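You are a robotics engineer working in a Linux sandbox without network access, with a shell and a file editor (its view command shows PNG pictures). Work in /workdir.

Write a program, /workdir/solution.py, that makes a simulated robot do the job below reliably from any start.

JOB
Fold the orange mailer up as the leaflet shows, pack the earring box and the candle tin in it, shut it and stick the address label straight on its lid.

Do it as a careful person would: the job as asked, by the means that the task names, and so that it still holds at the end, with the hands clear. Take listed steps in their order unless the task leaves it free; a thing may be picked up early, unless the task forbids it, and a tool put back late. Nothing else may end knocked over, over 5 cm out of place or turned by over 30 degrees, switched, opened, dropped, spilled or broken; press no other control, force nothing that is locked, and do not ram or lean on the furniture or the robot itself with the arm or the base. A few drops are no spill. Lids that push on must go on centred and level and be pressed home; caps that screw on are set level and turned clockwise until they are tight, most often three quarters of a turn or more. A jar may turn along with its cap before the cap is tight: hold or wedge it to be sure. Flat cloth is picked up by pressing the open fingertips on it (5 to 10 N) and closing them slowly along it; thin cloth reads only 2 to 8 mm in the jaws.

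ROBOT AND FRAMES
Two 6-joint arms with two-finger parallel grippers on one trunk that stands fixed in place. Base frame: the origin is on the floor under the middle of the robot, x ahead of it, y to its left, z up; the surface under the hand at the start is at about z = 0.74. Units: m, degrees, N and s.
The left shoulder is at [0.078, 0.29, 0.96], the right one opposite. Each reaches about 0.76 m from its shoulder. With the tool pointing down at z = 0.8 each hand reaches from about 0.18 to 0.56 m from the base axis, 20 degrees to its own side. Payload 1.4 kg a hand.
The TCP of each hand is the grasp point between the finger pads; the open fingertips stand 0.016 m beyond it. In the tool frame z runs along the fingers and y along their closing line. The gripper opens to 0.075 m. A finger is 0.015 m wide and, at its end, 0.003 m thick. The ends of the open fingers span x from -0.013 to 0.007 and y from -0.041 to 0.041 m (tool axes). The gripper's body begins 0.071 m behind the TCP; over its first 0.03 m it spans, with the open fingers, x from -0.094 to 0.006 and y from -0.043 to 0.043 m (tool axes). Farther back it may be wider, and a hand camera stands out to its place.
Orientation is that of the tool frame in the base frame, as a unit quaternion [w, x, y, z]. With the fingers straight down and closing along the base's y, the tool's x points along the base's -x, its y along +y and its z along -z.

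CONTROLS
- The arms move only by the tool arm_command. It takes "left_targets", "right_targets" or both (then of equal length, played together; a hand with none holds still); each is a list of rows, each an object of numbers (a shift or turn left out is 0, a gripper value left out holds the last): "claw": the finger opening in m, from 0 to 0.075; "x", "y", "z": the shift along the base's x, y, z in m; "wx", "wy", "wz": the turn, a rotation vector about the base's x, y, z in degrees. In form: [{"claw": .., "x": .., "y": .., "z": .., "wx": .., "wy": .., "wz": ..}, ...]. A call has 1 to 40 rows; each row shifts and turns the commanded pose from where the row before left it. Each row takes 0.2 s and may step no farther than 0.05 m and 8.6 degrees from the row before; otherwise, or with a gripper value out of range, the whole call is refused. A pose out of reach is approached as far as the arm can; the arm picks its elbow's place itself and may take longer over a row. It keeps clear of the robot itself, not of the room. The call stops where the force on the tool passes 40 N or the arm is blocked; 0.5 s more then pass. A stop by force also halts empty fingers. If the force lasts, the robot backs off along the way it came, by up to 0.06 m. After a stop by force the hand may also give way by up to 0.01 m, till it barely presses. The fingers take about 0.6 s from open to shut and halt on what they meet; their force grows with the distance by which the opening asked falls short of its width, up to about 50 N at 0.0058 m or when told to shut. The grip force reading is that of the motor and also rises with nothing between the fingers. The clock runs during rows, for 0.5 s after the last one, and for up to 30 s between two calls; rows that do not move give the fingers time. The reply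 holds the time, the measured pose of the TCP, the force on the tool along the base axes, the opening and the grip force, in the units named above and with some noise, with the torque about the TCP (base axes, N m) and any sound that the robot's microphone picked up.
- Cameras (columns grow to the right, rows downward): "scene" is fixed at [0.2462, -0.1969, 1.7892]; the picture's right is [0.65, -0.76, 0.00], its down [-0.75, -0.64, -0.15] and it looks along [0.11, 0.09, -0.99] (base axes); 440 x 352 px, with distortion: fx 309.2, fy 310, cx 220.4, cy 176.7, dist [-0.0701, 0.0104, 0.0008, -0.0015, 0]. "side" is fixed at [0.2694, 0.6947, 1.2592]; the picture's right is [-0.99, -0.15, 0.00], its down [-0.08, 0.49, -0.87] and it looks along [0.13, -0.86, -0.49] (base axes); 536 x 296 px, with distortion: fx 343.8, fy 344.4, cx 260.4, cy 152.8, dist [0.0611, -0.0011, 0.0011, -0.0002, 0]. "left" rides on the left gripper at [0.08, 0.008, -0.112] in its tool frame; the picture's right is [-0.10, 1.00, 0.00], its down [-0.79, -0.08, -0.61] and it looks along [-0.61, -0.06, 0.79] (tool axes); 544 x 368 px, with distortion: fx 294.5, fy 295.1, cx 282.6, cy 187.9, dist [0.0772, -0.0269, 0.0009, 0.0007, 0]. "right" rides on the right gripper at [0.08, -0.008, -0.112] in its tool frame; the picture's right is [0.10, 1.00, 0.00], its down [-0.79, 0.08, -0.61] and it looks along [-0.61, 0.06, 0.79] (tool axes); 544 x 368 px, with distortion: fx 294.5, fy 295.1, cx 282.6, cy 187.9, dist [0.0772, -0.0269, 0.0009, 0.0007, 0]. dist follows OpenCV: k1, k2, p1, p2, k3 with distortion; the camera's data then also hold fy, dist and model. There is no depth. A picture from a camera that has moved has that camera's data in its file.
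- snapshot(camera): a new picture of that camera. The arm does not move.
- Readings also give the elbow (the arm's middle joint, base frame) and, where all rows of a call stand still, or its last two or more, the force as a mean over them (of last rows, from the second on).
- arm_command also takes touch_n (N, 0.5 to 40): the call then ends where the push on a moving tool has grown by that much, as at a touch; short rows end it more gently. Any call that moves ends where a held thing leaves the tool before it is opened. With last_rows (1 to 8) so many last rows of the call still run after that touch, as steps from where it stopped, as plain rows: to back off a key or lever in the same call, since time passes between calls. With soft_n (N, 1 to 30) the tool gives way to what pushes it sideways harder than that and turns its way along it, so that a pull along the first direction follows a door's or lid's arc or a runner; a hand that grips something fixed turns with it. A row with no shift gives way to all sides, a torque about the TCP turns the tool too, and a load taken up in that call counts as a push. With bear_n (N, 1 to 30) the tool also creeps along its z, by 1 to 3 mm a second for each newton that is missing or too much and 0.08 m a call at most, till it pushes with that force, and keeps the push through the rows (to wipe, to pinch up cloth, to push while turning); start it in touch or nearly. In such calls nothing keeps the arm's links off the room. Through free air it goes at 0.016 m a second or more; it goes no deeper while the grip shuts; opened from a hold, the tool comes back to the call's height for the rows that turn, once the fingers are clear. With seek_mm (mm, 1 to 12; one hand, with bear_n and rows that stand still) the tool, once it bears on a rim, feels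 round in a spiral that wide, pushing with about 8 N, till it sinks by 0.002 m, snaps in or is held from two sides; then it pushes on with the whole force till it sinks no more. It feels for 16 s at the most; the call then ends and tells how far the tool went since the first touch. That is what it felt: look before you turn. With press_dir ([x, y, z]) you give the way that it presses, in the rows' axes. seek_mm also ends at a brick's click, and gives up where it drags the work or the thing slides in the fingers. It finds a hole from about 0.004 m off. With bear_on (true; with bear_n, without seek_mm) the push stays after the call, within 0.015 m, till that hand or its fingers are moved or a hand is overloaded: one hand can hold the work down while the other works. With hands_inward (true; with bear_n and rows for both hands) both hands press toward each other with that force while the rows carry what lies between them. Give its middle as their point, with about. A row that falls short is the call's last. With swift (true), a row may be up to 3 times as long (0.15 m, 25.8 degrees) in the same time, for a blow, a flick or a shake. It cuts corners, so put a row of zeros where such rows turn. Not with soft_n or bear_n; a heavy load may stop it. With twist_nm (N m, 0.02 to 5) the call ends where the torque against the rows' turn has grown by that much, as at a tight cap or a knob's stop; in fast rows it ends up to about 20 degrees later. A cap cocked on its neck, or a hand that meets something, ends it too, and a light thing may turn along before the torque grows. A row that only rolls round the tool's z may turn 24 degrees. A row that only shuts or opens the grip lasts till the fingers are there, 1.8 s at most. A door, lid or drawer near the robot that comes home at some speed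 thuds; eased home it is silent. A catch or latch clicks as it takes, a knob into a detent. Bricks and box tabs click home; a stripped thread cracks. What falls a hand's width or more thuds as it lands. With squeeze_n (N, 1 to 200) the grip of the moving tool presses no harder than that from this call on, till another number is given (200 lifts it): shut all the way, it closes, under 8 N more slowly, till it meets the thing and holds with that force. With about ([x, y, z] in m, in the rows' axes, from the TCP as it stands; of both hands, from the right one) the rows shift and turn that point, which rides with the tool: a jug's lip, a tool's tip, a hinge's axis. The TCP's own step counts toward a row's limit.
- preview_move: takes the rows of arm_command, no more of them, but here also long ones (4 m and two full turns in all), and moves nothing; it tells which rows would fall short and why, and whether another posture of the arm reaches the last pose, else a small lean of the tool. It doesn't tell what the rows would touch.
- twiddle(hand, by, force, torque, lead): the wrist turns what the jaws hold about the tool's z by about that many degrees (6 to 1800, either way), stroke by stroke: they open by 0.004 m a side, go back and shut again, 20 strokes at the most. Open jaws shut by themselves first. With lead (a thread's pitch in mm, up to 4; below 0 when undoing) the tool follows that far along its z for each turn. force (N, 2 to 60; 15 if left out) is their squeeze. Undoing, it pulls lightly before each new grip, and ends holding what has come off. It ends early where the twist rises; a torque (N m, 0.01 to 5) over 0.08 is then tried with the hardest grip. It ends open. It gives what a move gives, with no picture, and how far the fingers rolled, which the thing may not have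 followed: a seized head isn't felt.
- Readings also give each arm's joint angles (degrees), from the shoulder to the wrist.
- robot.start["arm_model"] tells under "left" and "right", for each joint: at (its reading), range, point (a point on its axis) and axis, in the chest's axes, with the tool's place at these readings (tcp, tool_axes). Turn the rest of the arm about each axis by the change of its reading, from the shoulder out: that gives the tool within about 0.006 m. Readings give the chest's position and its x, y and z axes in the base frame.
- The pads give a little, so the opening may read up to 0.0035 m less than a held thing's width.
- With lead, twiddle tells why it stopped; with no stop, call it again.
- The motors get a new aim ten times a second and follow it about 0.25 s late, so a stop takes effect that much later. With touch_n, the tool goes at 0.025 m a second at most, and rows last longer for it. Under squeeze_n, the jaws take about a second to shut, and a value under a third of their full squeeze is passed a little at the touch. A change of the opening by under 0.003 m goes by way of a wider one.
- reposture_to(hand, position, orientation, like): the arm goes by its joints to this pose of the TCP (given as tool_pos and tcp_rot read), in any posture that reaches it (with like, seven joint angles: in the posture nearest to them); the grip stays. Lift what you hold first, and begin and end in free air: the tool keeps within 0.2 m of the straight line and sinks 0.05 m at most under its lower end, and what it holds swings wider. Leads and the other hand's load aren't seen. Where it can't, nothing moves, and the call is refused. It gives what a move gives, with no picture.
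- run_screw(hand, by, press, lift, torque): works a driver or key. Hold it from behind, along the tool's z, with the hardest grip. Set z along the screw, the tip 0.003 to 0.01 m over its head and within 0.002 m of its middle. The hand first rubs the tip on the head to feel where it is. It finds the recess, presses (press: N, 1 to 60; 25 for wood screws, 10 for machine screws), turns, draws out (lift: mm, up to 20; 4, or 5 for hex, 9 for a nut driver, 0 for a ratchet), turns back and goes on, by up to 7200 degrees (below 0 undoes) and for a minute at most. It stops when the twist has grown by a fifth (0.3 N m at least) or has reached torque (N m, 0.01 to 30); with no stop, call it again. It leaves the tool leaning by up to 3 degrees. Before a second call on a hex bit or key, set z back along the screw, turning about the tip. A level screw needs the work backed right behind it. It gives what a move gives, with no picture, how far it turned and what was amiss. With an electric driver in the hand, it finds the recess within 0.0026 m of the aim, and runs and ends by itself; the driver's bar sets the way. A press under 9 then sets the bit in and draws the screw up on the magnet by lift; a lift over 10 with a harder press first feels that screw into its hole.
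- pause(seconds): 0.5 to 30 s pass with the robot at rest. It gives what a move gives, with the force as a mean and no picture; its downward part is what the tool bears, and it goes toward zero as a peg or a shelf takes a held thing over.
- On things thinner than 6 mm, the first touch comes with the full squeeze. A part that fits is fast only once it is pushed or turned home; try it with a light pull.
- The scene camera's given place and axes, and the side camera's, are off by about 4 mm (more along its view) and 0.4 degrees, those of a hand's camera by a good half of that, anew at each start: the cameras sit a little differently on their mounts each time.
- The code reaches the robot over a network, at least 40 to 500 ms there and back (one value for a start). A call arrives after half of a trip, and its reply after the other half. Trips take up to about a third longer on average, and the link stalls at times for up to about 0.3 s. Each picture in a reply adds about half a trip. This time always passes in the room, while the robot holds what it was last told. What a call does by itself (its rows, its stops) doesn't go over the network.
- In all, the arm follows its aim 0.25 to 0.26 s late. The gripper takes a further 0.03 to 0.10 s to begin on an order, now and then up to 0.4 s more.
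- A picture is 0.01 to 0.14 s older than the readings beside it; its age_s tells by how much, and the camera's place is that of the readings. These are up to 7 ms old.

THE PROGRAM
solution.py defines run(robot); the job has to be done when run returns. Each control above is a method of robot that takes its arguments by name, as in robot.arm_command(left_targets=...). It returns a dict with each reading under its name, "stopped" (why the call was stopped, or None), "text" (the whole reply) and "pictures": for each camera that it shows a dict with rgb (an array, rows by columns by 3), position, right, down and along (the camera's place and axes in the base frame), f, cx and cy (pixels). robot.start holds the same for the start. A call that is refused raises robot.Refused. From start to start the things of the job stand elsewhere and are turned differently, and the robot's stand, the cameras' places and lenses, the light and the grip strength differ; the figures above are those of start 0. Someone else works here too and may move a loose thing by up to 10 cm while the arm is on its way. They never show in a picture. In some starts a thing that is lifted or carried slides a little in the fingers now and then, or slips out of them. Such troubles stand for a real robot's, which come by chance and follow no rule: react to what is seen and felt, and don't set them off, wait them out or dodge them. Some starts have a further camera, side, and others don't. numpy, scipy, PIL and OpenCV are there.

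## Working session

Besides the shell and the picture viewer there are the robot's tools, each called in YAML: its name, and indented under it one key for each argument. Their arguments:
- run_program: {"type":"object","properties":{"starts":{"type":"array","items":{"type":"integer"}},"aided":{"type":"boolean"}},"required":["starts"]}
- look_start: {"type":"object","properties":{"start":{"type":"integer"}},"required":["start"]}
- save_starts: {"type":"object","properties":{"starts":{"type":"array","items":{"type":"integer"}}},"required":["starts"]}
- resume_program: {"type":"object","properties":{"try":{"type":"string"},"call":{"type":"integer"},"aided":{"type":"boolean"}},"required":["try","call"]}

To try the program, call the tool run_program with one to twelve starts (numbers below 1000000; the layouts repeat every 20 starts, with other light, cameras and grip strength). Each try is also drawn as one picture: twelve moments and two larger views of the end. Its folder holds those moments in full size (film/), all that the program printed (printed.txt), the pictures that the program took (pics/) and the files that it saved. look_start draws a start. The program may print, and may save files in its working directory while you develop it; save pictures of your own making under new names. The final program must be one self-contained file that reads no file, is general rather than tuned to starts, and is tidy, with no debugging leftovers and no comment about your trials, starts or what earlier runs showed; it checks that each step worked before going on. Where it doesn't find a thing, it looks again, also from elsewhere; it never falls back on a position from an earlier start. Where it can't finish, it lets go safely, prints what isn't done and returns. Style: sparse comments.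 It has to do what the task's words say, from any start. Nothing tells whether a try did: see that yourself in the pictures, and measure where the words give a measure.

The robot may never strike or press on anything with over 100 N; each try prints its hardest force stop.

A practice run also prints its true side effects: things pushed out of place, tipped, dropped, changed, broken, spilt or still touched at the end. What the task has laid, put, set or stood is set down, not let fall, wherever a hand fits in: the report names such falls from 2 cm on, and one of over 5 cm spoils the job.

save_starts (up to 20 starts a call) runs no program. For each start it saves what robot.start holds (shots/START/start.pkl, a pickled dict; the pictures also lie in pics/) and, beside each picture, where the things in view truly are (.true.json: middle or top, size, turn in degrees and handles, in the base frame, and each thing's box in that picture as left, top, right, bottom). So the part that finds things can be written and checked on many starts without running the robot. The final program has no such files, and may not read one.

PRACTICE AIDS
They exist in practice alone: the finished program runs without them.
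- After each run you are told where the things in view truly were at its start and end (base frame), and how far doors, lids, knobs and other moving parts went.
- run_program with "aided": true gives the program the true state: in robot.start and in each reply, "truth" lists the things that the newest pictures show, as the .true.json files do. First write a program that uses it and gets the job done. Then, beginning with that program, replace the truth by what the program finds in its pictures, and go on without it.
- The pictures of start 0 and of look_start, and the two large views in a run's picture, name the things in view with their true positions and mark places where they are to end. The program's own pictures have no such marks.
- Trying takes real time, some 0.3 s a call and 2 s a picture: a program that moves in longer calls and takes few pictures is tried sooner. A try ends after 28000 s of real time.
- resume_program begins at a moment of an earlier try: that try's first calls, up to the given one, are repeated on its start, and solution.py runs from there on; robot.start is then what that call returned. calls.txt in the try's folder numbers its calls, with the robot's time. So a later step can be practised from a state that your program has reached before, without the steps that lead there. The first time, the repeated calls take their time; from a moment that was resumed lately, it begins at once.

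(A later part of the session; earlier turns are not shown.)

```bash
cd /workdir; cat src/plan.py
```

```text
from hands import *

# ---------------------------------------------------------------- making room for a step

AMPLE, ENOUGH = 30, 14
POSES = np.array(list(product(range(300, 541, 20), range(-220, 221, 20), range(-40, 41, 10))), float)
DETOURS = np.array(list(product(range(-120, 121, 15), range(-120, 121, 15), [0])), float)
PINS = [(x, y, 3) for x, y in [(0, 235), (0, 150), (0, 60)] + symmetric([(60, -85), (170, 0), (85, 0), (60, 80), (85, 165)])]
PITCHES = (10, 22, 34, 41, 47)
WALL_TOP = Way((77.5, -8, 60), tilt(0, 10, 40), 2)
WORKPLACE = np.array([(400, 0, 150), (400, 110, 110), (400, -110, 110), (520, 70, 75), (520, -70, 75)])
SLIM = np.r_[np.tile([0, 4, 8, 8, 8, 8, 8, 14, 14, 14, 14], 2), [9] * 12, [3] * 8, 16, 4, 4, 2, [-3] * 8]


class Planner(Hands):
    """Rehearses a step without moving, finds where the mailer has to stand for it, and takes it there."""

    def rehearse(self, s, *stages, state=None):
        """The moments of these stages in the mailer's frame (waypoints, edges, panels), and the state they leave."""
        kept = self.state, self.s, self.grips
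        self.state, self.s, self.grips, moments = posed(state or self.state, (0, 0, 0)), s, {}, []
        for stage in stages:
            self.tape, ways = [{'card': shape(self.state)}], {}
            stage()
            for entry in self.tape:
                if 'card' in entry:
                    panels = stack(panel_boxes(entry['card']))
                    moments.append(({}, rim_of(entry['card'])[0][::5], panels))
                else:
                    ways = {**ways, **entry}
                    moments.append((ways, None, panels))
        outcome, self.tape = posed(self.state, pose_of(kept[0])), None
        self.state, self.s, self.grips = kept
        return moments, outcome

    def margins(self, moment, R, t):
        """How far the moment stays from each limit with the mailer in this place."""
        ways, rim, panels = moment
        if not ways:
            points = rim @ R.T + t
            yield min(self.room.gaps(points).min(), points[:, 0].min() - 140, t[0] - self.room.front - 20)
        postures = []
        for hand, way in ways.items():
            arm = self.arms[hand]
            q, room = arm.inverse(R @ way.p + t, R @ way.R, False)
            yield 2 * room
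            pushed = q + arm.give(q, R @ way.force) if way.force.any() else q
            if pushed is not q:
                yield 2 * min((pushed - LIMITS[:, 0]).min(), (LIMITS[:, 1] - pushed).min())
            if way.force[2] < -2:
                yield 2 * ((R @ way.tip + t)[0] - self.room.front)
            centres, radii = arm.body(q, way.claw)
            links = centres[-LINKS:], radii[-LINKS:]
            yield min(self.room.gaps(centres, radii).min(), gap((centres, radii), TRUNK_BOXES),
                      (links[0][:, 2] - links[1]).min()) + 6
            yield gap(((links[0] - t) @ R, links[1]), panels) + 16
            yield folded(pushed, arm.sg)
            # the robot guards itself by its commanded postures
            postures.append([spheres(joints, arm.sg, way.claw) for joints in (q, pushed)[:1 + (pushed is not q)]])
            yield min(gap(body, TRUNK_BOXES) for body in postures[-1]) - 4
        for pair in product(*postures) if len(ways) == 2 else ():
            yield apart(*[(centres, radii - SLIM) for centres, radii in pair]) + 5

    def leeway(self, moments, pose, floor=-np.inf):
        """The least margin of all moments; the search ends once it is down to the floor."""
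        R, t, least = *place(pose), AMPLE
        for k, moment in enumerate(moments):
            for margin in self.margins(moment, R, t):
                least = min(least, margin)
                if least <= floor:
                    moments.insert(0, moments.pop(k))
                    return least
        return least

    def best_pose(self, moments, yaw):
        here, poses = pose_of(self.state), POSES + [0, 0, yaw]
        costs = (0.015 * norm(poses[:, :2] - here[:2]) + 0.03 * np.abs(wrap(poses[:, 2] - here[2]))
                 + 0.05 * norm(POSES[:, :2] - (400, 20)) + 0.12 * np.abs(POSES[:, 2]))
        best = -60, here
        for k in np.argsort(costs):
            if AMPLE - costs[k] > best[0]:
                score = self.leeway(moments, poses[k], best[0] + costs[k]) - costs[k]
                best = (score, poses[k]) if score > best[0] + 1e-6 else best
        return best

    def arrange(self, stages, plans):
        """Picks one of the plans (side, usual yaw) and clears the way for the stages."""
        tapes = [self.rehearse(s, *stages)[0] for s, _ in plans]
        choice, target = None, None
        for stroke in range(7):
            here = pose_of(self.state)
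            now = [self.leeway(moments, here) for moments in tapes]
            if max(now) >= ENOUGH or stroke == 6 or max(now) > 2 and self.state['lid'] > 40:
                break
            if choice is None:
                found = [self.best_pose(moments, yaw) for moments, (_, yaw) in zip(tapes, plans)]
                choice = np.argmax([score for score, _ in found])
                target = found[choice][1]
            nearly = stroke and max(now) > 3 and offset(self.state, posed(self.state, target)) < 16
            if nearly or max(now) >= 0.7 * self.leeway(tapes[choice], target) - 1 - stroke:
                break
            path = self.glide(target)
            self.make_room([(tapes[choice], target)] + [(self.rehearse(1, self.expect)[0], pose) for pose in path])
            if not self.shove(path):
                break
        if max(now) < -4:
            raise Trouble('the mailer cannot be brought within reach')
        self.make_room([(tapes[np.argmax(now)], here)])
        self.s = plans[np.argmax(now)][0]

    def glide(self, target):
        """A smooth chain of poses to the target that keeps the mailer off the things around it."""
        here, rim = pose_of(self.state), rim_of(shape(posed(self.state, (0, 0, 0))))[0][::7]
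        change = np.r_[target[:2] - here[:2], wrap(target[2] - here[2])]
        count = int(max(norm(change[:2]) / 25, abs(change[2]) / 8)) + 1
        costs, paths = np.zeros(1), here[None, None]
        for k in range(1, count + 1):
            poses = here + change * k / count + (DETOURS if k < count else np.zeros((1, 3)))
            points = rim @ rz(poses[0, 2]).T + poses[:, None] * [1, 1, 0]
            gaps = np.min([self.room.gaps(points.reshape(-1, 3)).reshape(len(poses), -1).min(1),
                           points[..., 0].min(1) - 130, poses[:, 0] - self.room.front - 30], 0)
            total = costs[:, None] + norm(paths[:, -1, None, :2] - poses[:, :2]) ** 2 + 30 * np.maximum(25 - gaps, 0) ** 2
            costs, paths = total.min(0), np.concatenate([paths[total.argmin(0)], poses[:, None]], 1)
        return paths[0]

    # ------------------------------------------------ moving the mailer

    def front_ways(self, end, pitch):
        """The hold on the front wall near one of its ends, and the open hand over it, clear of side wall and tuck flap."""
        z, slant = 32 if self.packed else 19, np.tan(np.radians(pitch))
        hold = Way((end * min(44, 64 - (66 - z) * slant), -52, z), tilt(90 * end, pitch), 0, speed=60)
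        overhung = self.state['flap'] > 30
        return hold, Way((hold.tip[0] + 25 * end * slant, -52, 80), rx(14 * overhung) @ hold.R, 46 - 12 * overhung, speed=60)

    def take_front(self, end=-1, pitch=24):
        """The other hand pinches the front wall. Returns its waypoint."""
        (hold, over), hand = self.front_ways(end, pitch), self.roles()[1]
        slope = np.tan(np.radians(90 - self.state['front'])) * (self.state['front'] < 80)
        self.go(other=over.by(y=-36 * slope))
        self.confirm()
        self.do(other=[over.but(tip=hold.tip + (0, -33 * slope, 14), speed=80),
                       over.but(tip=hold.tip + (0, -30 * slope, 0))], settle=True)
        self.grips[hand] = pose_of(self.state)
        if self.state['flap'] > 30:
            self.do(other=[hold.but(claw=28)], hold=1)
        self.do(other=[hold], hold=3)
        self.pinched(hand, 'front wall')
        self.expect(front=89)
        return hold, over

    def leave_front(self, hold, over):
        over = over.but(claw=over.claw - 8)
        self.do(other=[hold, hold.by(y=-5, claw=over.claw)], hold=2)
        self.do(other=[over.but(tip=hold.tip + (0, -6, 14)), over.by(y=-8, z=5, speed=120)])
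        self.grips = {}
        self.expect(front=88 if max(self.state['top+'], self.state['top-']) > 60 else 68)

    def take_flat(self, right, left):
        """Both hands press a closed fingertip on the blank or on the side walls."""
        self.go(right.by(z=50), left.by(z=50))
        self.confirm()
        self.do([right.by(z=12)], [left.by(z=12)])
        self.confirm()
        self.do(*[[pin.but(speed=30), pin.but(force=(0, 0, -5), speed=40)] for pin in (right, left)])

    def handles(self, pose):
        """The ways to get hold of the mailer: side, merit and the stage that does it."""
        if self.state['lid'] > 15 and self.locked:
            tops = [WALL_TOP.but(R=lean(az, 32, y)) for az in (-40, 0, 40) for y in (-30, -5)]
            return [(1, 0, partial(self.take_flat, right, left.mirrored())) for right in tops for left in tops]
        if not self.state['on_back']:
            return [(s, 0, partial(self.take_front, end, pitch)) for s in (1, -1) for end in (-1, 1) for pitch in (8, 24, 36)]

        def pin(hand, spot):
            reach = (place(pose)[0] @ spot + place(pose)[1] - SHOULDER * [1, SIDE[hand], 1])[:2]
            return Way(spot, tilt(heading(reach) - 90 - pose[2], np.clip(0.17 * (norm(reach) - 360), 10, 40)), 2)

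        pins = [spot for spot in PINS if self.state['back'] < 12 or spot[1] > 140]
        return [(1, min(norm(np.subtract(a, b)), 260) / 20, partial(self.take_flat, pin('right', a), pin('left', b)))
                for a in pins for b in pins if norm(np.subtract(a, b)) > (160 if len(pins) > 5 else 100)]

    def shove(self, path):
        """Moves the mailer as far along the path as one hold allows. Returns whether there was a hold."""
        best = 1, -np.inf, None
        for s, merit, take in self.handles(path[len(path) // 2]):
            moments = self.rehearse(s, take)[0]
            holding = [m for m in moments if m[0]][-1:]
            least, count = self.leeway([m for m in moments if m[0]], path[0], 2), 1
            floor = min(least - 1, 16) if len(holding[0][0]) > 1 else 2
            while least > 2 and count < len(path) and (margin := self.leeway(holding, path[count], 2)) > floor:
                least, count = min(least, margin), count + 1
            if (count, merit + least) > best[:2] and count > 1:
                best = count, merit + least, (s, take, holding[0][0])
        if not best[2]:
            return False
        self.s, take, ways = best[2]
        if len(ways) < 2:
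            self.park(self.roles()[0])
        hold, path = take(), path[:best[0]]
        paths = {hand: [way.moved(*place(pose)).but(speed=70) for pose in path] for hand, way in ways.items()}
        for hand, row in paths.items():
            for a, b in zip(row, row[1:]):
                b.force = ways[hand].force - 0.5 * ways[hand].force[2] * (b.tip - a.tip) / max(norm(b.tip - a.tip), 5)
        self.play_ways({hand: row[1:] for hand, row in paths.items()})
        self.state = posed(self.state, path[-1])
        if hold:
            self.grips = {self.roles()[1]: path[-1]}
            self.leave_front(*hold)
        else:
            self.play_ways({hand: [row[-1].but(speed=40), row[-1].by(z=50, speed=150)] for hand, row in paths.items()})
        self.inspect()
        return True

    # ------------------------------------------------ moving the goods

    def swept(self, uses):
        """Places (x, y, radius) that the card and the hands pass low over the table."""
        places = []
        for moments, pose in uses:
            R, t = place(pose)
            for ways, rim, _ in moments:
                bodies = [self.arms[h].body(self.arms[h].inverse(R @ w.p + t, R @ w.R, False)[0], w.claw)
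                          for h, w in ways.items()]
                for centres, radii in bodies or [(rim @ R.T + t, np.zeros(len(rim)))]:
                    places.append(np.c_[centres[:, :2], radii][centres[:, 2] - radii < 35])
        return np.vstack(places)

    def make_room(self, uses):
        """Sets aside those goods that lie where the mailer or the hands will pass."""
        places = np.vstack([self.swept(uses), WORKPLACE[:len(WORKPLACE) * (self.state['back'] < 5)]])
        for name in GOODS:
            if name in self.things and (norm(places[:, :2] - self.things[name][:2]) - places[:, 2]).min() < 48:
                self.set_aside(name, places)

    def ease(self, hand, way, name):
        """The margin of a grip on one of the goods and of the approach to it."""
        arm, clear, least = self.arms[hand], self.clearance(name), AMPLE
        for w in (way, way.by(z=38), way.back(80)):
            q, room = arm.inverse(w.p, w.R, False)
            least = min(least, 2 * room, clear(arm.body(q, w.claw)) + 6 if room > 1 else -99)
        return least

    def grips_on(self, name, pitches, lengthwise=False):
        """The grips on one of the goods, the easiest first: margin, hand, waypoint and the width between the fingers."""
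        x, y, yaw = self.things[name]
        across = [(yaw - 90, 40), (yaw + 90, 40)] + [(yaw, 56), (yaw + 180, 56)] * lengthwise
        options = []
        for hand, pitch, (az, width) in product(HANDS, pitches, product(range(-180, 180, 15), [47]) if name == TIN else across):
            way = Way((x, y, 5), tilt(az, pitch), min(width + 25, 75))
            twist = abs(wrap(az + 90 - heading(way.tip - SHOULDER * [1, SIDE[hand], 1])))
            effort = 0.04 * twist + 0.1 * abs(pitch - 20) + 6 * (hand == 'right') + 4 * (width > 50)
            options.append((self.ease(hand, way, name) - effort, hand, way, width))
        return sorted(options, key=lambda option: -option[0])

    def pick(self, name, hand, way, width):
        """Takes hold of one of the goods, after a last look from just above it."""
        arm, known = self.arms[hand], self.things[name]
        self.fly({hand: way.back(80)})
        self.wait(0.5)
        found = find(self.view(hand), name, norm(GRID[..., :2] - known[:2]) < 25)
        spin = wrap(2 * (found[0][2] - known[2])) / 2 if found and name == BOX else 0
        if found and found[1] > 0.8 and norm(found[0][:2] - known[:2]) < 20 and abs(spin) < 15:
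            way = way.but(tip=(*found[0][:2], way.tip[2]), R=rz(spin) @ way.R)
        elif norm(self.missed[:2] - known[:2]) > 9:
            # where a new search has found it again, the search is trusted
            self.missed = known
            raise Moved(f'the {name} is not where it was')
        way = way.by(*5 * way.R[:2, 2])
        self.play_ways({hand: [way.back(28, speed=120)]}, settle=True)
        self.play_ways({hand: [way.back(8, speed=50), way.but(speed=20)]}, firm=True)
        self.play_ways({hand: [way.but(claw=0)]}, hold=5, squeeze_n=20, firm=True)
        if abs(arm.opening + 1 - width) > 5:
            raise Trouble(f'the {name} is not between the fingers')
        arm.load = dict(ahead=8, radius=30, width=arm.opening)
        del self.things[name]
        self.play_ways({hand: [way.by(z=38, claw=0, speed=100)]})

    def put(self, name, hand, way):
        """Sets down what the hand carries at this waypoint."""
        arm = self.arms[hand]
        self.play_ways({hand: [way.by(z=20, claw=0, speed=120)]}, settle=True)
        if arm.dropped():
            raise Trouble(f'the {name} has slipped out')
        self.play_ways({hand: [way.but(claw=0, force=(0, 0, -2), speed=30)]}, firm=True)
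        way, arm.load = way.but(claw=arm.opening + 9), None
        self.play_ways({hand: [way]}, hold=3)
        self.play_ways({hand: [way.by(z=25, speed=80), way.back(40, speed=120).by(z=55)]}, squeeze_n=200)

    def spot_for(self, name, hand, way, width, places):
        """A waypoint at which the hand can leave one of the goods clear of these places and easy to take again."""
        taken = np.vstack([places, WORKPLACE, self.swept([(self.rehearse(1, self.expect)[0], pose_of(self.state))])]
                          + [(*self.things[n][:2], 45) for n in GOODS if n != name and n in self.things])
        cells = GRID[::6, ::6][cv2.erode(self.room.bare.astype(np.uint8), disc(15))[::6, ::6] > 0]
        cells = cells[(cells[:, 0] > self.room.front + 45) & (norm(cells[:, :2] - SHOULDER[:2] * [1, SIDE[hand]]) < 620)]
        gaps = (norm(cells[:, None, :2] - taken[:, :2]) - taken[:, 2]).min(1)
        cells, gaps = cells[gaps >= 52], gaps[gaps >= 52]
        for wanted, cell in product((27, 12), cells[np.argsort(norm(cells - [430, 400, 0]) - 6 * np.minimum(gaps, 85))]):
            az = heading(cell - SHOULDER * [1, SIDE[hand], 1]) - 90
            lengthwise = 45 * (width > 50)
            there = way.but(tip=cell + [0, 0, 5], R=rz(az + lengthwise - heading(way.R[:, 1]) + 180) @ way.R)
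            if min(self.ease(hand, w, name) for w in (there, there.but(R=tilt(az - lengthwise, 25)))) > wanted:
                return there, np.r_[cell[:2], az - lengthwise + 90]
        return None

    def set_aside(self, name, places):
        for _ in range(4):
            try:
                for margin, hand, way, width in self.grips_on(name, PITCHES, True)[:8]:
                    if margin > -15 and (spot := self.spot_for(name, hand, way, width, places)):
                        break
                else:
                    return
                self.pick(name, hand, way, width)
                self.fly({hand: spot[0].by(z=38, claw=0)}, 12)
                self.put(name, hand, spot[0])
                self.things[name] = spot[1]
                return
            except Trouble as trouble:
                self.recover(trouble)
                self.seek(name)
        raise Trouble(f'the {name} could not be set aside')

    def fetch(self, name, wanted):
        """Brings one of the goods nearer if it is hard to take, and first moves the mailer where that bars the way."""
        def margin(pose):
            kept, self.state = self.state, posed(self.state, pose)
            best, self.state = self.grips_on(name, PITCHES, True)[0][0], kept
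            return min(best, 15) - 0.03 * norm(pose - here)

        for _ in range(3):
            here = pose_of(self.state)
            if self.grips_on(name, (25,))[0][0] >= wanted:
                return
            if margin(here) > -10:
                break
            target = max([np.array([400, y, here[2]]) for y in (0, -70, 70, -140, 140)], key=margin)
            if margin(target) < margin(here) + 5 or not self.shove(self.glide(target)):
                break
        self.set_aside(name, np.zeros((0, 3)))
```

```bash
cd /workdir; sed -n 1,345p src/task.py
```

```text
from plan import *

# ---------------------------------------------------------------- the job

SIDEWAYS, FACING = ((1, 0), (-1, 180)), -90
LABEL_X = 12
ASIDE = Way((215, -5, 52), tilt(0, 0, 40), 2, 1)


def flat(dip, camera, skew):
    """Jaws in a plane that dips toward +y, the camera to the left (+1) or right, the fingers skewed within the plane."""
    x = np.array([-camera, 0, 0.0])
    return rx(-dip) @ rz(skew) @ np.c_[x, np.cross(EYE[1], x), EYE[1]]


class Job(Planner):

    # ------------------------------------------------ back and front walls

    def press_down(self, pin, force):
        self.do(other=[pin.but(speed=30), pin.but(force=force, speed=60)])

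    def lift_base(self):
        """Tips the base up about the back crease while the other hand holds the back wall down."""
        def arc(angle, radius, roll, claw, along=0, across=0, speed=150):
            y, z = polar(radius, angle)
            force = polar(along, -angle) + polar(across * min(1, angle / 15), 90 - angle)
            return Way((30, 51.5 - y, z), tilt(-90, 0, roll), claw, -1, (0, *force), speed)

        pin, edge = Way((-20, 98, 3), tilt(-90, 0, -48), 2), arc(0, 172, 6, 72)
        under = arc(2, 178, 33, 62)
        lying = self.state['back'] < 5
        self.go(edge.by(z=50) if lying else under.by(z=70), pin.by(z=45))
        self.confirm()
        self.do([edge.by(z=9) if lying else under.by(z=20)], [pin.by(z=10)], settle=True)
        self.confirm()
        self.press_down(pin, (0, -4, -27))
        if lying:
            # the fingertip carries the edge up by friction, far enough to leave a gap under it
            self.do([edge.but(speed=30), edge.but(force=(0, 0, -3), speed=30), edge.by(y=13, force=(0, 0, -3), speed=40),
                     edge.by(y=13, force=(0, 4, -3), speed=60)])
            self.do([arc(0.5, 159, 6, 72, 5, 2.5, 40)]
                    + [arc(a, 159, 6 - a / 6, 72, 12, 2.5, 60) for a in (2, 5, 10, 15, 20, 28, 36)])
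            self.do([arc(33, 159, 3, 72), arc(28, 188, 6, 72), arc(11, 188, 33, 62)])
        self.do([under.but(speed=100), arc(4, 138, 33, 62, 4, 2, 60)])
        self.do([arc(a, 139, 33, 48, np.interp(a, (15, 60), (3, 0)), 2.7, 100) for a in range(15, 110, 13)],
                [pin.but(force=(0, -2, -18))])
        self.expect(back=106)
        self.do([arc(a, 139, 33, 48) for a in (90, 75, 60, 44)] + [arc(44, 139, 33, 48).back(65)])
        self.do(other=[pin.but(speed=100), pin.by(y=40, z=55)])
        self.expect(back=50)

    def crease_back(self):
        """Bends the back crease as far as it goes and keeps it there, so that it stays nearly square."""
        def arc(angle, push=0, speed=150):
            y, z = polar(135, angle)
            return Way((20, 51.5 - y, z + 5), tilt(-90, 0, 40), 2, 0, (0, *polar(push, 90 - angle)), speed)

        pin, start = Way((0, 245, 3), tilt(-90, 0, -25), 2), self.state['back']
        self.go(arc(start - 16).back(70), pin.by(z=45))
        self.confirm()
        self.do([arc(start - 16)], [pin.by(z=10)])
        self.confirm()
        self.press_down(pin, (0, 0, -15))
        self.do([arc(a, 2) for a in np.linspace(start, 142, 6)] + [arc(150, 2.5, 80)])
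        self.wait(30)
        self.do([arc(a, 0, 200) for a in np.linspace(140, 64, 6)] + [arc(64).back(70)])
        self.do(other=[pin.but(speed=100), pin.by(y=15, z=60)])
        self.expect(back=82)

    def fold_front(self):
        """Pinches the raised front wall and rolls it over while laying the base back on the table."""
        def grip(tip, bend, claw=0, depth=16, force=(0, 0), speed=70):
            R, t = fold({'front': bend}, *tipped(tip))['front']
            return Way(R @ (32, -51.5 - depth, 1.5) + t, R @ rz(-18) @ tilt(-90, 0, 90), claw, 0, (0, *force), speed)

        start = self.state['back'] * self.state['on_back'], self.state['front']
        self.go(grip(*start, 40, 85))
        self.confirm()
        self.do([grip(*start, 40, speed=80)], settle=True)
        self.do([grip(*start)], hold=3)
        self.pinched(self.roles()[0], 'front wall')
        self.expect(on_back=False, back=66, front=60)
        self.do([grip(a, b, force=polar(3.6 * (a < 60), -90 - a) + polar(4 * (20 < a < 60), -a))
                 for a, b in ((70, 2), (55, 7), (35, 33), (15, 73)) if a < start[0]] + [grip(0, 106, force=(0, -6.6))])
        self.wait(5)
        self.do([grip(0, 70, force=(0, -1), speed=100)])
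        self.do([grip(0, 70, 50)], hold=3)
        self.do([grip(0, 70, 50, 95, speed=120)])

    # ------------------------------------------------ ears and side walls

    def hold_front(self, pitch=24):
        hold, over = self.take_front(-1, pitch)
        self.do(other=[hold.but(force=(0, 0, -14))])
        self.confirm(self.roles()[0])
        return hold, over

    def fold_ears(self):
        """Pushes one side's two ears well past square, so that they spring back to it."""
        def back(e, push=0):
            x, y = polar(35, -e) + polar(7, 90 - e)
            R = lean(*[np.interp(e, (-15, 45, 90, 125, 155), v)
                       for v in ((0, -20, -40, -55, -60), (42, 42, 35, 30, 25), (0, -15, -20, -25, -30))])
            return Way((80 + x, 51.5 + y, 14), R, 2, 0, (*polar(push, -90 - e), 0), 80)

        def front(e, push=0):
            x, y = polar(35, e) + polar(7, e - 90)
            return Way((80 + x, -51.5 + y, 14), lean(-60, 30, np.interp(e, (0, 90, 155), (-15, -5, 0))), 2, 0,
                       (*polar(push, 90 + e), 0), 80)

        hold, sweep = self.hold_front(), (10, 45, 70, 90, 110, 125, 140, 155)
        self.go(back(-15).but(tip=(152, 80, 34)))
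        self.do([back(-15).but(tip=(135, 74, 16), speed=100), back(-15)], settle=True)
        self.do([back(e, 3.2) for e in sweep])
        self.wait(3)
        self.do([back(120), back(80), back(55), back(55).but(tip=(140, 0, 37), speed=150)]
                + [front(-15).but(tip=tip, speed=150) for tip in ((155, -75, 37), (125, -75, 16))] + [front(-15)])
        self.do([front(e, 3.2) for e in sweep])
        self.wait(3)
        self.do([front(120), front(80), front(55)]
                + [front(55).but(tip=tip, speed=150) for tip in ((145, -15, 37), (160, -15, 70))])
        self.expect(back_ear_=88, front_ear_=90, back=min(self.state['back'], 66))
        self.leave_front(*hold)

    def inner_way(self, wall, curl, force, claw, pitch=50, roll=15, y=34, speed=60):
        """A fingertip pushing on the side flap's inner wall."""
        R, t = fold({'outer+': wall, 'top+': curl / 2, 'inner+': curl / 2})['inner+']
        return Way(R @ (188, y, -1.5) + t + (0, 0, 2), tilt(0, pitch, roll), claw, 1, force * R[:, 2], speed)

    def bend_side(self, hold):
        """Raises the front of the mailer to get a finger under the side flap, and gives the flap a first bend."""
        def chord(angle, length, along, across):
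            (x, z), (fx, fz) = polar(length, angle), polar(-along, angle) + polar(across, angle + 90)
            return Way((83.2 + x, -30, z - 10), tilt(0, 0, 24), 2, 1, (fx, 0, fz), 50)

        edge, push = Way((216, -30, 5), tilt(0, 0, 24), 2, 1, speed=60), self.inner_way
        self.go(edge.by(z=28))
        self.do([edge.by(z=9), edge], [hold.but(speed=100), hold.by(z=27)])
        self.do([edge.by(x=-12, z=-1, force=(-3, 0, 0), speed=50)])
        self.do([chord(10, 120, 4, 1), chord(14, 119, 4.5, 1.5)], [hold, hold.but(force=(0, 0, -14))])
        self.do([chord(25, 118, 4, 2), chord(38, 117, 3, 2.4),
                 push(50, 20, 2.5, 2, 15, 22, -20), push(70, 20, 2.5, 2, 30, 15, -5)])
        self.do([push(50, 10, 0, 2, 15, 22, -5, 150), push(25, 0, 0, 2, 0, 30, -5, 150), ASIDE])
        self.expect(outer_=38, top_=3, inner_=3)

    def right_back(self):
        """Pushes the back wall upright, or else its ear would prop the side wall's top."""
        lid = ASIDE.but(finger=0)
        self.do([lid.but(tip=tip) for tip in ((205, 90, 82), (160, 125, 92))]
                + [lid.but(tip=tip, speed=100) for tip in ((108, 118, 92), (108, 75, 102))]
                + [lid.but(tip=(108, 56, 102), force=(0, -1, 0), speed=60)])
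        self.wait(2)
        self.do([lid.but(tip=(108, 80, 102), speed=60), lid.but(tip=(165, 85, 97)), lid.but(tip=(215, 70, 72)), ASIDE])
        self.expect(back=81)

    def roll_side(self):
        """Rolls a side flap over the ears and presses its tab into the slot."""
        def prop(wall, force, pitch, roll, speed=60):
            x, z = polar(42, wall) + polar(2, wall - 90)
            fx, fz = polar(force, wall + 90)
            return Way((83.2 + x, 34, z), tilt(0, pitch, roll), 66, -1, (fx, 0, fz), speed)

        def astride(x, z, roll, claw, force=0, speed=50):
            return Way((x, 37, z), tilt(0, 52, roll), claw, 0, (0, 0, -force), speed)

        hold, push = self.hold_front(), self.inner_way
        before = self.state
        if self.angle('outer_') < 15 and self.angle('top_') + self.angle('inner_') < 50:
            self.bend_side(hold[0])
        else:
            self.go(ASIDE)
        if self.state['back'] < 86:
            self.right_back()
        self.look(self.roles()[0], before=before, loose=('outer_', 'top_', 'inner_'))
        if self.angle('outer_') < 15:
            raise Trouble('the side flap has not come up')
        if self.angle('top_') + self.angle('inner_') > 50:
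            self.do([prop(35, 0, 30, 48, 150).by(x=50), prop(35, 0, 30, 48), prop(60, 2, 36, 44), prop(90, 3.5, 45, 36)])
        else:
            self.do([push(25, 0, 0, 2, 35, 30, speed=150), push(50, 10, 1, 2, 42, 22, speed=100), push(70, 20, 2.5, 20),
                     push(80, 22, 3, 40), push(90, 26, 3.5, 56), push(90, 65, 4, 56), push(90, 95, 4, 56)])
        self.text = ''
        self.do([push(90, 115, 3, 56), astride(43, 32, 10, 50).but(finger=1, force=(0, 0, -3))])
        self.do([astride(62, 31, 6, 38, 1.5), astride(68, 30, 4, 27), astride(77, 27, 1, 15)])
        # the gripper's body presses the wall's top while the jaws bring the tab over its slot
        press = partial(astride, 79, 14, 0, speed=40)
        self.do([press(15, 4)], contact=HEEL)
        for claw, force in ((9, 3), (8.4, 1), (7.8, 0), (7, -2), (6.3, -3), (5.5, -4)):
            self.do([press(claw, force)], hold=2, contact=HEEL)
            self.do([press(claw, 22)], hold=2, contact=HEEL, firm=True)
            self.do([press(13, 22)], hold=2, contact=HEEL, firm=True)
            if self.clicked():
                break
        self.do([press(13).by(z=3), press(32).by(z=3)], hold=1, contact=HEEL)
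        self.do([Way((80, -20, 85), tilt(0, 35), 32, speed=120)])
        self.expect(outer_=90, top_=88, inner_=92, back=87)
        self.leave_front(*hold)
        self.clicked()

    def clicked(self):
        """Whether the side wall's tab has been heard to go home."""
        if self.tape is None and 'click' in self.text:
            self.locked.add(self.s)
        return self.tape is not None or self.s in self.locked

    def seat_side(self):
        """Presses a rolled wall's top, which drives its tab home."""
        top = Way((78, -8, 60), lean(-52, -3, -22), 2)
        self.park(self.roles()[1])
        self.go(top.by(z=40))
        self.confirm()
        self.do([top.by(z=10, speed=80)], settle=True)
        self.text = ''
        self.do([top.but(speed=25), top.but(force=(0, 0, -22), speed=40)], hold=2)
        self.do([top.by(z=2, speed=80), top.by(6, -10, 40)])
        self.clicked()
        self.expect(top_=90, inner_=90)

    # ------------------------------------------------ goods

    def lowering(self, x):
        """The left or right hand's way down into the mailer."""
        return Way((x, 4, 8), tilt(0, 27), 56)

    def reach_in(self):
        for x in (-30, 30):
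            self.do([self.lowering(x).by(y=-20, z=90), self.lowering(x)])

    def stowed(self, name, pose):
        """The place of one of the goods in the mailer's frame, and its half size along that frame's axes."""
        (R, t), (axes, middle) = place(pose_of(self.state)), place(pose)
        return ((middle - t) @ R)[:2], (block(56, 40, 0) @ axes.T @ R).max(0) if name == BOX else np.full(2, 23.5)

    def slide(self, start, shift):
        """Drags one of the goods along the floor by its top, while the other hand holds the mailer down."""
        top, hold = Way((*start, GOODS_HEIGHT + 5), tilt(0, 27), 2, speed=30), Way((-78, -8, 60), lean(52, -22, -22), 2)
        end, pull = top.by(*shift), 5 * shift / norm(shift)
        self.go(top.by(y=-25, z=75), hold.by(z=40))
        self.confirm()
        self.do([top.by(z=10, speed=100)], [hold.by(z=10, speed=80)], settle=True)
        self.press_down(hold, (0, 0, -10))
        self.do([top, top.but(force=(0, 0, -4)), end.but(force=(*pull, -4)), end.by(z=5), end.by(y=-25, z=75, speed=120)])
        self.do(other=[hold.by(z=2, speed=80), hold.by(-6, -10, 40)])

    def centre(self, name):
        """Slides packed goods out of the way of the lid's wings, the tuck flap and goods to come. Returns their side."""
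        for last in (False, False, True):
            spot, half = self.stowed(name, self.things.pop(name))
            s = 1 if (-sum(self.packed.values()) or spot[0]) > 0 else -1
            spot, target = spot * (s, 1), np.array([min(29, 53 - half[0]), 2])
            if last or spot[0] + half[0] < 57 and spot[1] - half[1] > -39 and (self.packed or spot[0] > target[0] - 8):
                return s
            self.attempt(partial(self.slide, spot, target - spot), [(s, FACING)], lambda: True)
            self.seek(name, [self.view(hand) for hand in HANDS])

    def pack(self, name):
        for _ in range(5):
            try:
                self.fetch(name, 2)
                hand = self.grips_on(name, (25,))[0][1]
                self.arrange([self.reach_in], [(-SIDE[hand], FACING)])
                grip = next(option[1:] for option in self.grips_on(name, (25,)) if option[1] == hand)
                down = self.lowering(-30 * sum(self.packed.values()) or 30).moved(*place(pose_of(self.state)))
                over = down.but(claw=0).by(*rz(self.state['yaw']) @ (0, -14, 80))
                self.pick(name, *grip)
                self.fly({hand: over}, 12)
                self.play_ways({hand: [down.by(z=60, claw=0, speed=100)]})
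                self.put(name, hand, down)
                self.inspect()
                self.seek(name, [self.view(hand)])
            except Trouble as trouble:
                self.recover(trouble)
                self.inspect()
                self.seek(name)
            if within(self.stowed(name, self.things[name])[0], 130, 80):
                self.packed[name] = self.centre(name)
                return
        raise Trouble(f'the {name} could not be packed')

    # ------------------------------------------------ lid

    def needed(self, way):
        """The force that a crease calls for, read from how far the fingertip lags behind this waypoint."""
        hand, push = self.roles()[0], norm(way.force)
        if self.tape is not None:
            return push
        arm, way = self.arms[hand], self.placed(hand, way)
        missing = (way.tip - arm.tip()) @ way.force / push / arm.softness(arm.aim, way.force / push)
        return push + 0.7 * (missing + 0.2 * (push + missing))

    def fold_flap(self):
        """One hand holds the lid upright through its flat wing, the other cranks the tuck flap over."""
        def crank(e, push=0):
            R = lean(*[np.interp(e, (-20, 45, 90, 125, 155), v)
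                       for v in ((-70, -70, -70, -60, -60), (60, 55, 45, 45, 45), (5, 0, -5, -25, -38))])
            return Way((25, *(polar(43, 90 + e) + polar(5, e) + (53, 162))), R, 2, 0, (0, *polar(push, 180 + e)), 70)

        # a half-bent flap gets more room over the holding finger, and less push while it is still slack
        bent = min(int(self.state['flap']), 90) if self.state['flap'] > 20 else 0
        height = 112 if bent else 120
        (hand, holder), hold = self.roles(), Way((-42, 53, height), tilt(90, -50), 0, speed=60)
        sway = (height + 2) / np.tan(np.radians(self.state['back'] + self.state['lid'] / 2))
        lid = hold.but(tip=(-42, 51.5 + sway, height), claw=40)
        self.go(other=lid.back(105))
        self.confirm()
        self.do(other=[lid.back(30, speed=120), lid], settle=True)
        self.grips[holder] = pose_of(self.state)
        self.do(other=[lid.but(claw=0)], hold=3)
        self.pinched(holder, 'lid')
        self.do(other=[hold])
        self.expect(back=89, lid=0)
        self.confirm(hand)
        self.go(crank(bent - 20).but(tip=(110, 85, 240)))
        self.do([crank(bent - 16)], settle=True)
        push = 8.5
        for e in range(bent + 10, 137, 10) if bent else (0, 12, 30, 48, 66, 84, 102, 120, 136):
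            way = crank(e, min(push, 2 + 0.12 * (e - bent)) if bent else push)
            self.do([way], [hold.but(force=way.force * [0, -1, 0], speed=70)])
            push = np.clip(self.needed(way), 6, 12) if e else push
            # bent too far, the flap would not bind on the front wall; pushed on when stuck, it would tip the mailer
            R, t = place(pose_of(self.state))
            y, z = ((self.arms[hand].tip() - t) @ R)[1:] - (53, 162)
            reached = heading((z, -y))
            if self.tape is None and (reached > 113 or e > 110 and reached < e - 16):
                break
        self.wait(15)
        self.do([crank(a) for a in np.linspace(e - 11, 70, 3)] + [crank(70).but(tip=(120, 0, 200), speed=150)], [hold])
        self.expect(flap=79)
        self.do(other=[hold.but(claw=30)], hold=2)
        self.do(other=[hold.back(105, claw=30, speed=120)])
        self.grips = {}

    def fold_wing(self):
        """Cranks a lid wing round with the fingertip near its outer edge; the lid sways with the push."""
        def crank(e, push=0):
            way = np.clip(e - 8, -4, 62)
            x, y = polar(39, -e) + polar(np.interp(e - way, (0, 50, 95), (8, 6, 1)), 90 - e)
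            y += np.interp(e, (0, 20, 80, 135), (rest, 47, 47, 58)) if push and start < 40 else rest
            return Way((72 + x, y, np.interp(e, (100, 160), (112, 106))), lean(-way, *polar(55, -way)), 2, 0,
                       (*polar(push, -90 - e), 0), 80)

        hold = self.hold_front(36)
        rest, start = 51.5 + 115 / np.tan(np.radians(self.state['back'] + self.state['lid'] / 2)), self.angle('wing_') - 22
        self.go(crank(start).by(28, 10, 14))
```

```bash
cd /workdir; sed -n 345,680p src/task.py
```

```text
        self.go(crank(start).by(28, 10, 14))
        self.do([crank(start)], settle=True)
        push = 5.5
        for e in (0, 20, 40, 60, 80, 100, 120, 140, 160):
            if e > start + 12:
                self.do([crank(e - 10, push * (e > 0)), crank(e, push)])
                push = np.clip(0.92 * self.needed(crank(e, push)), 4, 8) if e > start + 32 else push
        prop = self.s > 0 or self.state['wing+'] < 101
        if prop:
            # one wing has to lean in far enough to prop the tuck flap while the lid is shut
            self.do([crank(166, push + 1.2), crank(172, push + 2.8)])
        self.wait(15)
        self.do([crank(130), crank(100), crank(70), crank(70).but(tip=(135, -25, 130), speed=150)])
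        self.expect(wing_=103 if prop else 97, back=85)
        self.leave_front(*hold)

    def shut_lid(self):
        """Swings the lid down with its corner in the V of the open fingers, which keeps the flap bent in."""
        def vee(angle, reach, claw, force=(0, 0), roll=0, speed=60):
            y, z = hinge + polar(100 - reach, 90 + angle) + polar(1.5, angle)
            return Way((0, y, z), rx(roll) @ tilt(90, 30), claw, -1, (0, *force), speed)

        (hand, holder), top = self.roles(), WALL_TOP.mirrored()
        self.go(other=top.by(z=45))
        self.confirm(holder)
        self.do(other=[top.by(z=10, speed=80)], settle=True)
        self.grips[holder] = pose_of(self.state)
        self.press_down(top, (0, 0, -15))
        hinge, start = (51.5, 1.5) + polar(57.8, self.state['back']), self.state['back'] + self.state['lid'] - 90
        corner = vee(start, 10, 36).by(y=11)
        self.go(corner.by(25, 20, 62))
        self.confirm(holder)
        self.do([corner.by(y=2, z=38, speed=100), corner.by(y=1, z=26, speed=80)], settle=True)
        self.do([corner.by(z=1, force=(0, 0, -2), speed=40), corner.by(y=-2, z=-3, force=(0, 0, -5), speed=40)])
        swing = ((0, 16, (-0.5, -7), 0), (12, 20, (0.5, -7.5), 0), (25, 23, (2, -6.5), 0), (40, 26, (2.3, -5), 10),
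                 (52, 26, (2.3, -4.2), 22), (60, 26, (2.3, -3.7), 30), (68, 26, (2, -3.2), 36))
        for way in [vee(a, reach, 26, force, roll) for a, reach, force, roll in swing if a >= min(start, 68)]:
            self.do([way])
            lag = (self.arms[hand].tip(-self.s) - self.placed(hand, way).tip) @ rz(self.state['yaw'])
            if self.tape is None and lag[1] + lag[2] > 36:
                raise Trouble('the lid does not follow the fingers')
        self.expect(lid=165 - self.state['back'], flap=100, **{'wing+': 90, 'wing-': 90})
        self.do([vee(70, 26, 50, (0, -4), 25)], hold=1)
        self.look(holder, before=dict(self.state, flap=70), loose=('lid',))
        if self.state['flap'] < 82:
            raise Trouble('the tuck flap has not gone in')
        self.do(other=[top.but(speed=60), top.by(x=-25, z=35)])
        self.grips = {}
        self.do([vee(80, 26, 56, (0, -5), 5), vee(88, 26, 56, (0, -6), -10), vee(91, 26, 56, (0, -10), -15)])
        self.wait(10)
        self.do([vee(88, 26, 56, roll=-15), vee(88, 26, 56, roll=-15).but(tip=(0, -25, 120))])
        self.expect(lid=178 - self.state['back'], flap=90)

    def square_up(self):
        """Squeezes front and back wall upright, so that the flap binds, and holds the lid down while its crease sets."""
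        press, push = Way((-22, -15, 60), tilt(-90, 35), 2), Way((42, -56, 44), tilt(20, 42), 2)
        self.go(push.by(y=-35, z=22), press.by(x=-15, z=50))
        self.confirm()
        self.do([push.by(y=-18, speed=80)], [press.by(z=24, speed=80)], settle=True)
        self.press_down(press, (0, 0, -16))
        self.do([push.but(speed=25)])
        self.do([push.by(y=2, force=(0, 6.5, 0), speed=30)], [press.by(y=-4, force=(0, -7.5, -16), speed=30)], hold=8)
        self.do([push.by(y=-6, speed=50), push.by(y=-35, z=22)], [press.by(y=-4, force=(0, -1, -14), speed=50)])
        self.wait(30)
        self.do(other=[press.by(y=-4, speed=60), press.by(y=-4, z=45, speed=100)])
        self.expect(front=89, back=90, lid=91, flap=88)

    def lid_gap(self):
        """How far the lid's front stands up over the walls, from the outline that a hand sees from low beside the mailer."""
        (R, t), gaps = place(pose_of(self.state)), []
        for hand in HANDS:
            if self.watch((300, 400), **{hand: (t + (0, 0, 60), R @ (SIDE[hand], 0, -0.3))}):
                view = self.view(hand)
                shut = dict(self.state, lid=181 - self.state['back'])
                axes, origin = place(pose_of(fit([view], shut, dict(x=8, y=8, yaw=4, front=3), (14, 9, 5, 3, 2))[0]))
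                columns = np.array([[(72 * SIDE[hand], y, z) for z in np.arange(56, 100, 0.25)] for y in (-40, 40)])
                votes = view.at(view.vote, view.project(columns @ axes.T + origin), 0)
                card = [np.r_[0, np.flatnonzero(row > 0) / 4] for row in votes]
                # the label may lie across the card in this view
                front, rear = [heights[np.argmax(np.diff(heights, append=np.inf) > 18)] for heights in card]
                if rear > 3:
                    gaps.append(max(front - rear, rear - 16))
                if gaps and gaps[-1] < 2:
                    break
        return min(gaps, default=100 * np.sin(np.radians(178 - self.state['back'] - self.state['lid'])))

    # ------------------------------------------------ label

    def label_grips(self):
        """The tool's axes that can take the label off the printer, the flattest first."""
        arm, options = self.arms['right'], []
        for grip in product((40, 48, 56), (-1, 1), range(-32, 33, 8)):
            ways = [Way(tip, flat(*grip), 22).moved(*place(self.things[LABEL])) for tip in ((0, -24, 76), (0, -70, 110))]
            joints, rooms = zip(*[arm.inverse(w.p, w.R, False) for w in ways])
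            bodies = [arm.body(q, 22) for q in joints]
            gaps = [min(gap(body, TRUNK_BOXES), self.room.gaps(*body)[2 * len(BLADE):].min()) for body in bodies]
            margin = min(2 * min(rooms), min(gaps) + 6)
            options.append((min(margin, 18) - 0.6 * abs(grip[0] - 48) - grip[1] - 0.2 * abs(grip[2]), grip))
        return [grip for _, grip in sorted(options, reverse=True)]

    def sight_label(self):
        """Measures the label on the printer from close by, and seeks it anew if it is not where it was."""
        known = self.things[LABEL]
        self.watch((200, 270), right=(place(known)[1] + (0, 0, LABEL_HEIGHT), (0.15, 0, -1)))
        view = self.view('right')
        found = find(view, LABEL, norm(GRID[..., :2] - known[:2]) < 25)
        if found and norm(found[0] - known) < 16:
            self.things[LABEL] = found[0]
        else:
            self.seek(LABEL, [view])

    def take_label(self, jaws, deeper):
        """Pinches the end that overhangs the printer's peel bar and draws the label off."""
        def there(*ways):
            return {'right': [way.moved(rz(pose[2]), middle) for way in ways]}

        self.sight_label()
        pose, grip = self.things[LABEL], Way((0, deeper - 25, 1 - deeper), flat(*jaws), 22, speed=40)
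        middle = np.r_[pose[:2], LABEL_HEIGHT]
        self.fly({'right': there(grip.by(y=-42, z=34))['right'][0]})
        self.play_ways(there(grip.by(y=-26, z=3, speed=80)), settle=True)
        view = self.view('right')
        pose, drop = hug(view, view.rgb[..., 0] / 90, block(56, 76, LABEL_HEIGHT), np.r_[pose, 0])
        if drop < 0.4 or abs(pose[3]) > 7:
            raise Moved('the label is not in front of the fingers')
        middle = np.r_[pose[:2], LABEL_HEIGHT]
        middle += pose[3] / 100 * (middle - view.p)
        self.play_ways(there(grip.by(y=-18), grip), settle=True)
        self.play_ways(there(grip.by(y=2, z=5, claw=13, speed=20)), hold=1)
        self.play_ways(there(grip.by(y=2.5, z=6, claw=0)), hold=4, squeeze_n=6, firm=True)
        self.play_ways(there(*[grip.by(0, y, z, claw=0, speed=speed) for y, z, speed in (
            (2, 6, 2), (-19, 9, 30), (-44, 25, 30), (-46, 60, 60))]), squeeze_n=200)
        view = self.view('right')
        left, drop = hug(view, view.rgb[..., 0] / 90, block(56, 76, LABEL_HEIGHT), pose)
        if drop > 0.6 and norm((left - pose)[:2]) < 8:
            raise Trouble('the label is still on the printer')

    def label_way(self, jaws, angle, radius=63, claw=0, speed=30):
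        """The jaws on an arc about the place of the label's far end."""
        return Way((LABEL_X, *(polar(radius, 180 - angle) + (40, 60))), flat(*jaws), claw, speed=speed)

    def label_turn(self, jaws):
        """Shows the label to the left hand over the lid. Returns how far it has turned in the jaws; None if it is not there."""
        axes, middle = rz(-40) @ rx(-40) @ rz(-jaws[2]), place(pose_of(self.state))[1] + (0, 10, 108)
        self.fly({'right': Way(middle - 25 * axes[:, 1], rz(-40) @ flat(40, jaws[1], 0), 0)})
        if not self.watch((220, 300), left=(middle, (0, -0.3, -1))):
            return 0
        self.confirm('left')
        view, plane = self.view('left'), (axes, self.arms['right'].tip())
        pose, drop = max((hug(view, -view.orange / 0.15, block(56, 76, 0) + (0, 25, 0), np.array([0, 0, spin]), plane)
                          for spin in range(-48, 49, 12)), key=second)
        return pose[2] if drop > 0.25 else None

    def squared(self, jaws, spin):
        """The jaws' axes that lay a turned label straight, or as nearly so as the arm can."""
        for undone, dip in product(np.arange(abs(spin), 5, -2), (jaws[0], 40, 33)):
            square = dip, jaws[1], jaws[2] - np.copysign(undone, spin)
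            if self.leeway(self.rehearse(1, partial(self.lay_label, square))[0], pose_of(self.state), 4) > 4:
                return square
        return jaws

    def lay_label(self, jaws):
        """Touches the label's far end to the lid and lays the rest down from there."""
        arc = partial(self.label_way, jaws)
        thumb, dip = Way((LABEL_X - 5, 27, 60), tilt(-100, 38), 2), jaws[0]
        self.go(arc(dip).by(z=30), thumb.by(-85, 0, 55))
        self.confirm()
        self.do([arc(dip).by(z=12, speed=60)], settle=True)
        self.confirm()
        if self.tape is None:
            self.arms['right'].load = None
        self.do([arc(dip - 2, speed=20)] + [arc(a, 62 + (a < 20)) for a in np.linspace(dip - 12, 6, 4)])
        self.do(other=[thumb.by(z=15, speed=80), thumb.but(speed=30), thumb.but(force=(0, 0, -6), speed=40)], hold=2)
        self.do([arc(6, claw=12)], hold=3)
        # the lower finger rises as soon as it is out from under the label, or it would hook the front wall
        self.do([arc(6, claw=12, speed=speed).by(*shift) for shift, speed in (
            ((0, -15, 1), 20), ((0, -21, 8), 25), ((0, -40, 27), 50), ((40, -57, 55), 100))])
        dabs = [thumb.but(tip=(LABEL_X + x, y, 60)) for x, y in ((0, 0), (0, -28), (-18, -28), (18, -28), (18, 28), (-18, 28))]
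        self.do(other=[thumb.by(z=10, speed=80)] + [way for dab in dabs for way in (
            dab.by(z=8, speed=100), dab.but(force=(0, 0, -6), speed=50), dab.by(z=8, speed=80))] + [thumb.by(-45, -15, 50)])

    def stick_label(self):
        arm, taken, released = self.arms['right'], False, False
        for choice, deeper in product((0, 2, 5), (0, 1.5, 3)):
            try:
                if not taken:
                    jaws = self.label_grips()[choice]
                    self.arrange([partial(self.lay_label, jaws)], [(1, FACING)])
                    self.take_label(jaws, deeper)
                    taken, released = True, False
                arm.load = dict(ahead=50, radius=40, width=0)
                spin = self.label_turn(jaws)
                if spin is None and released:
                    # not in the hand: it lies on a lid that has risen, or still on the printer
                    taken, arm.load = False, None
                    self.keep_shut()
                else:
                    square = self.squared(jaws, spin or 0)
                    self.go(self.label_way(square, square[0]).by(z=30))
                    self.lay_label(square)
            except Trouble as trouble:
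                self.recover(trouble)
            self.inspect()
            released = (taken or released) and not arm.load
            if released and self.label_skew() is not None:
                return
        raise Trouble('the label could not be stuck on')

    def label_skew(self):
        """The label's turn on the lid; None if it is not seen there."""
        R, t = place(pose_of(self.state))
        expected = np.r_[(R @ (LABEL_X, 4, 0) + t)[:2], self.state['yaw']]
        pose, drop = max((hug(view, -view.orange / 0.15, block(56, 76, 60), expected)
                          for view in map(self.view, HANDS)), key=second)
        return wrap(pose[2] - expected[2]) if drop > 0.45 else None

    # ------------------------------------------------ order of work

    def attempt(self, stage, plans, done, then=(), tries=4):
        """Carries out a stage until the pictures show that it has worked."""
        while tries > 0:
            if self.state['on_back'] and plans is not SIDEWAYS:
                self.raise_front()
            before, moved = None, False
            try:
                self.arrange([stage, *then], plans)
                before = self.state
                stage()
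            except Trouble as trouble:
                self.doubt = before
                self.recover(trouble)
                moved = isinstance(trouble, Moved)
                if before and not moved:
                    self.state = posed(self.rehearse(self.s, stage, state=before)[1], pose_of(self.state))
            self.inspect(before)
            if before and not moved and done():
                return
            tries -= 0.4 if moved else 1
        if not done():
            raise Trouble('the mailer has not taken the fold')

    def prepare(self):
        self.survey()
        for name in GOODS:
            self.fetch(name, -40)

    def raise_back(self):
        self.attempt(self.lift_base, SIDEWAYS, lambda: self.state['back'] > 35, (self.crease_back, self.fold_front), 6)

    def set_back(self):
        self.attempt(self.crease_back, SIDEWAYS, lambda: self.state['back'] > 75)

    def raise_front(self):
        self.attempt(self.fold_front, SIDEWAYS, lambda: self.state['front'] > 42 and not self.state['on_back'])

    def turn_ears(self, s):
        self.attempt(self.fold_ears, [(s, FACING)], lambda: min(self.angle('back_ear_'), self.angle('front_ear_')) > 62)

    def raise_side(self, s):
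        self.attempt(self.roll_side, [(s, FACING)], lambda: s in self.locked or self.angle('outer_') > 80)

    def lock_side(self, s):
        for _ in range(3):
            self.attempt(self.seat_side, [(s, FACING)], lambda: True)
            if s in self.locked:
                return
            self.raise_side(s)
        raise Trouble('the side wall has not clicked home')

    def bend_flap(self):
        self.attempt(self.fold_flap, [(1, FACING), (-1, FACING)], lambda: self.state['flap'] > 62)

    def bend_wing(self, s):
        self.attempt(self.fold_wing, [(s, FACING)], lambda: self.angle('wing_') > 89)

    def close(self):
        def then():
            side, self.s = self.s, 1
            self.square_up()
            self.lay_label(self.label_grips()[0])
            self.s = side

        for failures in range(4):
            for s, name in ((1, 'wing+'), (-1, 'wing-')):
                if self.state['lid'] < 25 and (self.state[name] < 88 or failures and self.state[name] < 99):
                    self.bend_wing(s)
            self.attempt(self.shut_lid, [(-1, FACING), (1, FACING)], lambda: True, [then])
            if self.state['back'] + self.state['lid'] > 160:
                return
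        raise Trouble('the lid has not shut')

    def square(self):
        for allowed in (2.5, 4, 5, 6):
            self.attempt(self.square_up, [(1, FACING), (-1, FACING)], lambda: True)
            if self.lid_gap() < allowed:
                return
        raise Trouble('the lid does not stay shut')

    def keep_shut(self):
        if self.lid_gap() > 2.5:
            self.square()

    def check_label(self):
        self.inspect()
        skew = self.label_skew()
        if skew is None or abs(skew) > 8:
            raise Trouble('the label is not seen lying straight on the lid')

    def chores(self):
        sides = (('right', 1), ('left', -1))
        return [('finding the things', self.prepare), ('raising the back wall', self.raise_back),
                ('creasing the back wall', self.set_back), ('the front wall', self.raise_front),
                *[(f'the {name} ears', partial(self.turn_ears, s)) for name, s in sides],
                *[(f'the {name} side wall', partial(self.raise_side, s)) for name, s in sides],
                *[(f'locking the {name} side wall', partial(self.lock_side, s)) for name, s in sides],
                *[(f'packing the {name}', partial(self.pack, name)) for name in GOODS],
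                ('the tuck flap', self.bend_flap), *[(f'the {name} lid wing', partial(self.bend_wing, s)) for name, s in sides],
                ('shutting the lid', self.close), ('pressing the lid home', self.square),
                ('the address label', self.stick_label), ('keeping the lid shut', self.keep_shut),
                ('checking the label', self.check_label), ('clearing the hands', partial(self.park, *HANDS))]


def run(robot):
    job = Job(robot)
    chores = job.chores()
    try:
        while chores:
            chores[0][1]()
            del chores[0]
        print('Done.')
    except Trouble as trouble:
        job.recover(trouble)
        print('Not done:', ', '.join(name for name, _ in chores))
        with suppress(Trouble):
            job.park(*HANDS)
```

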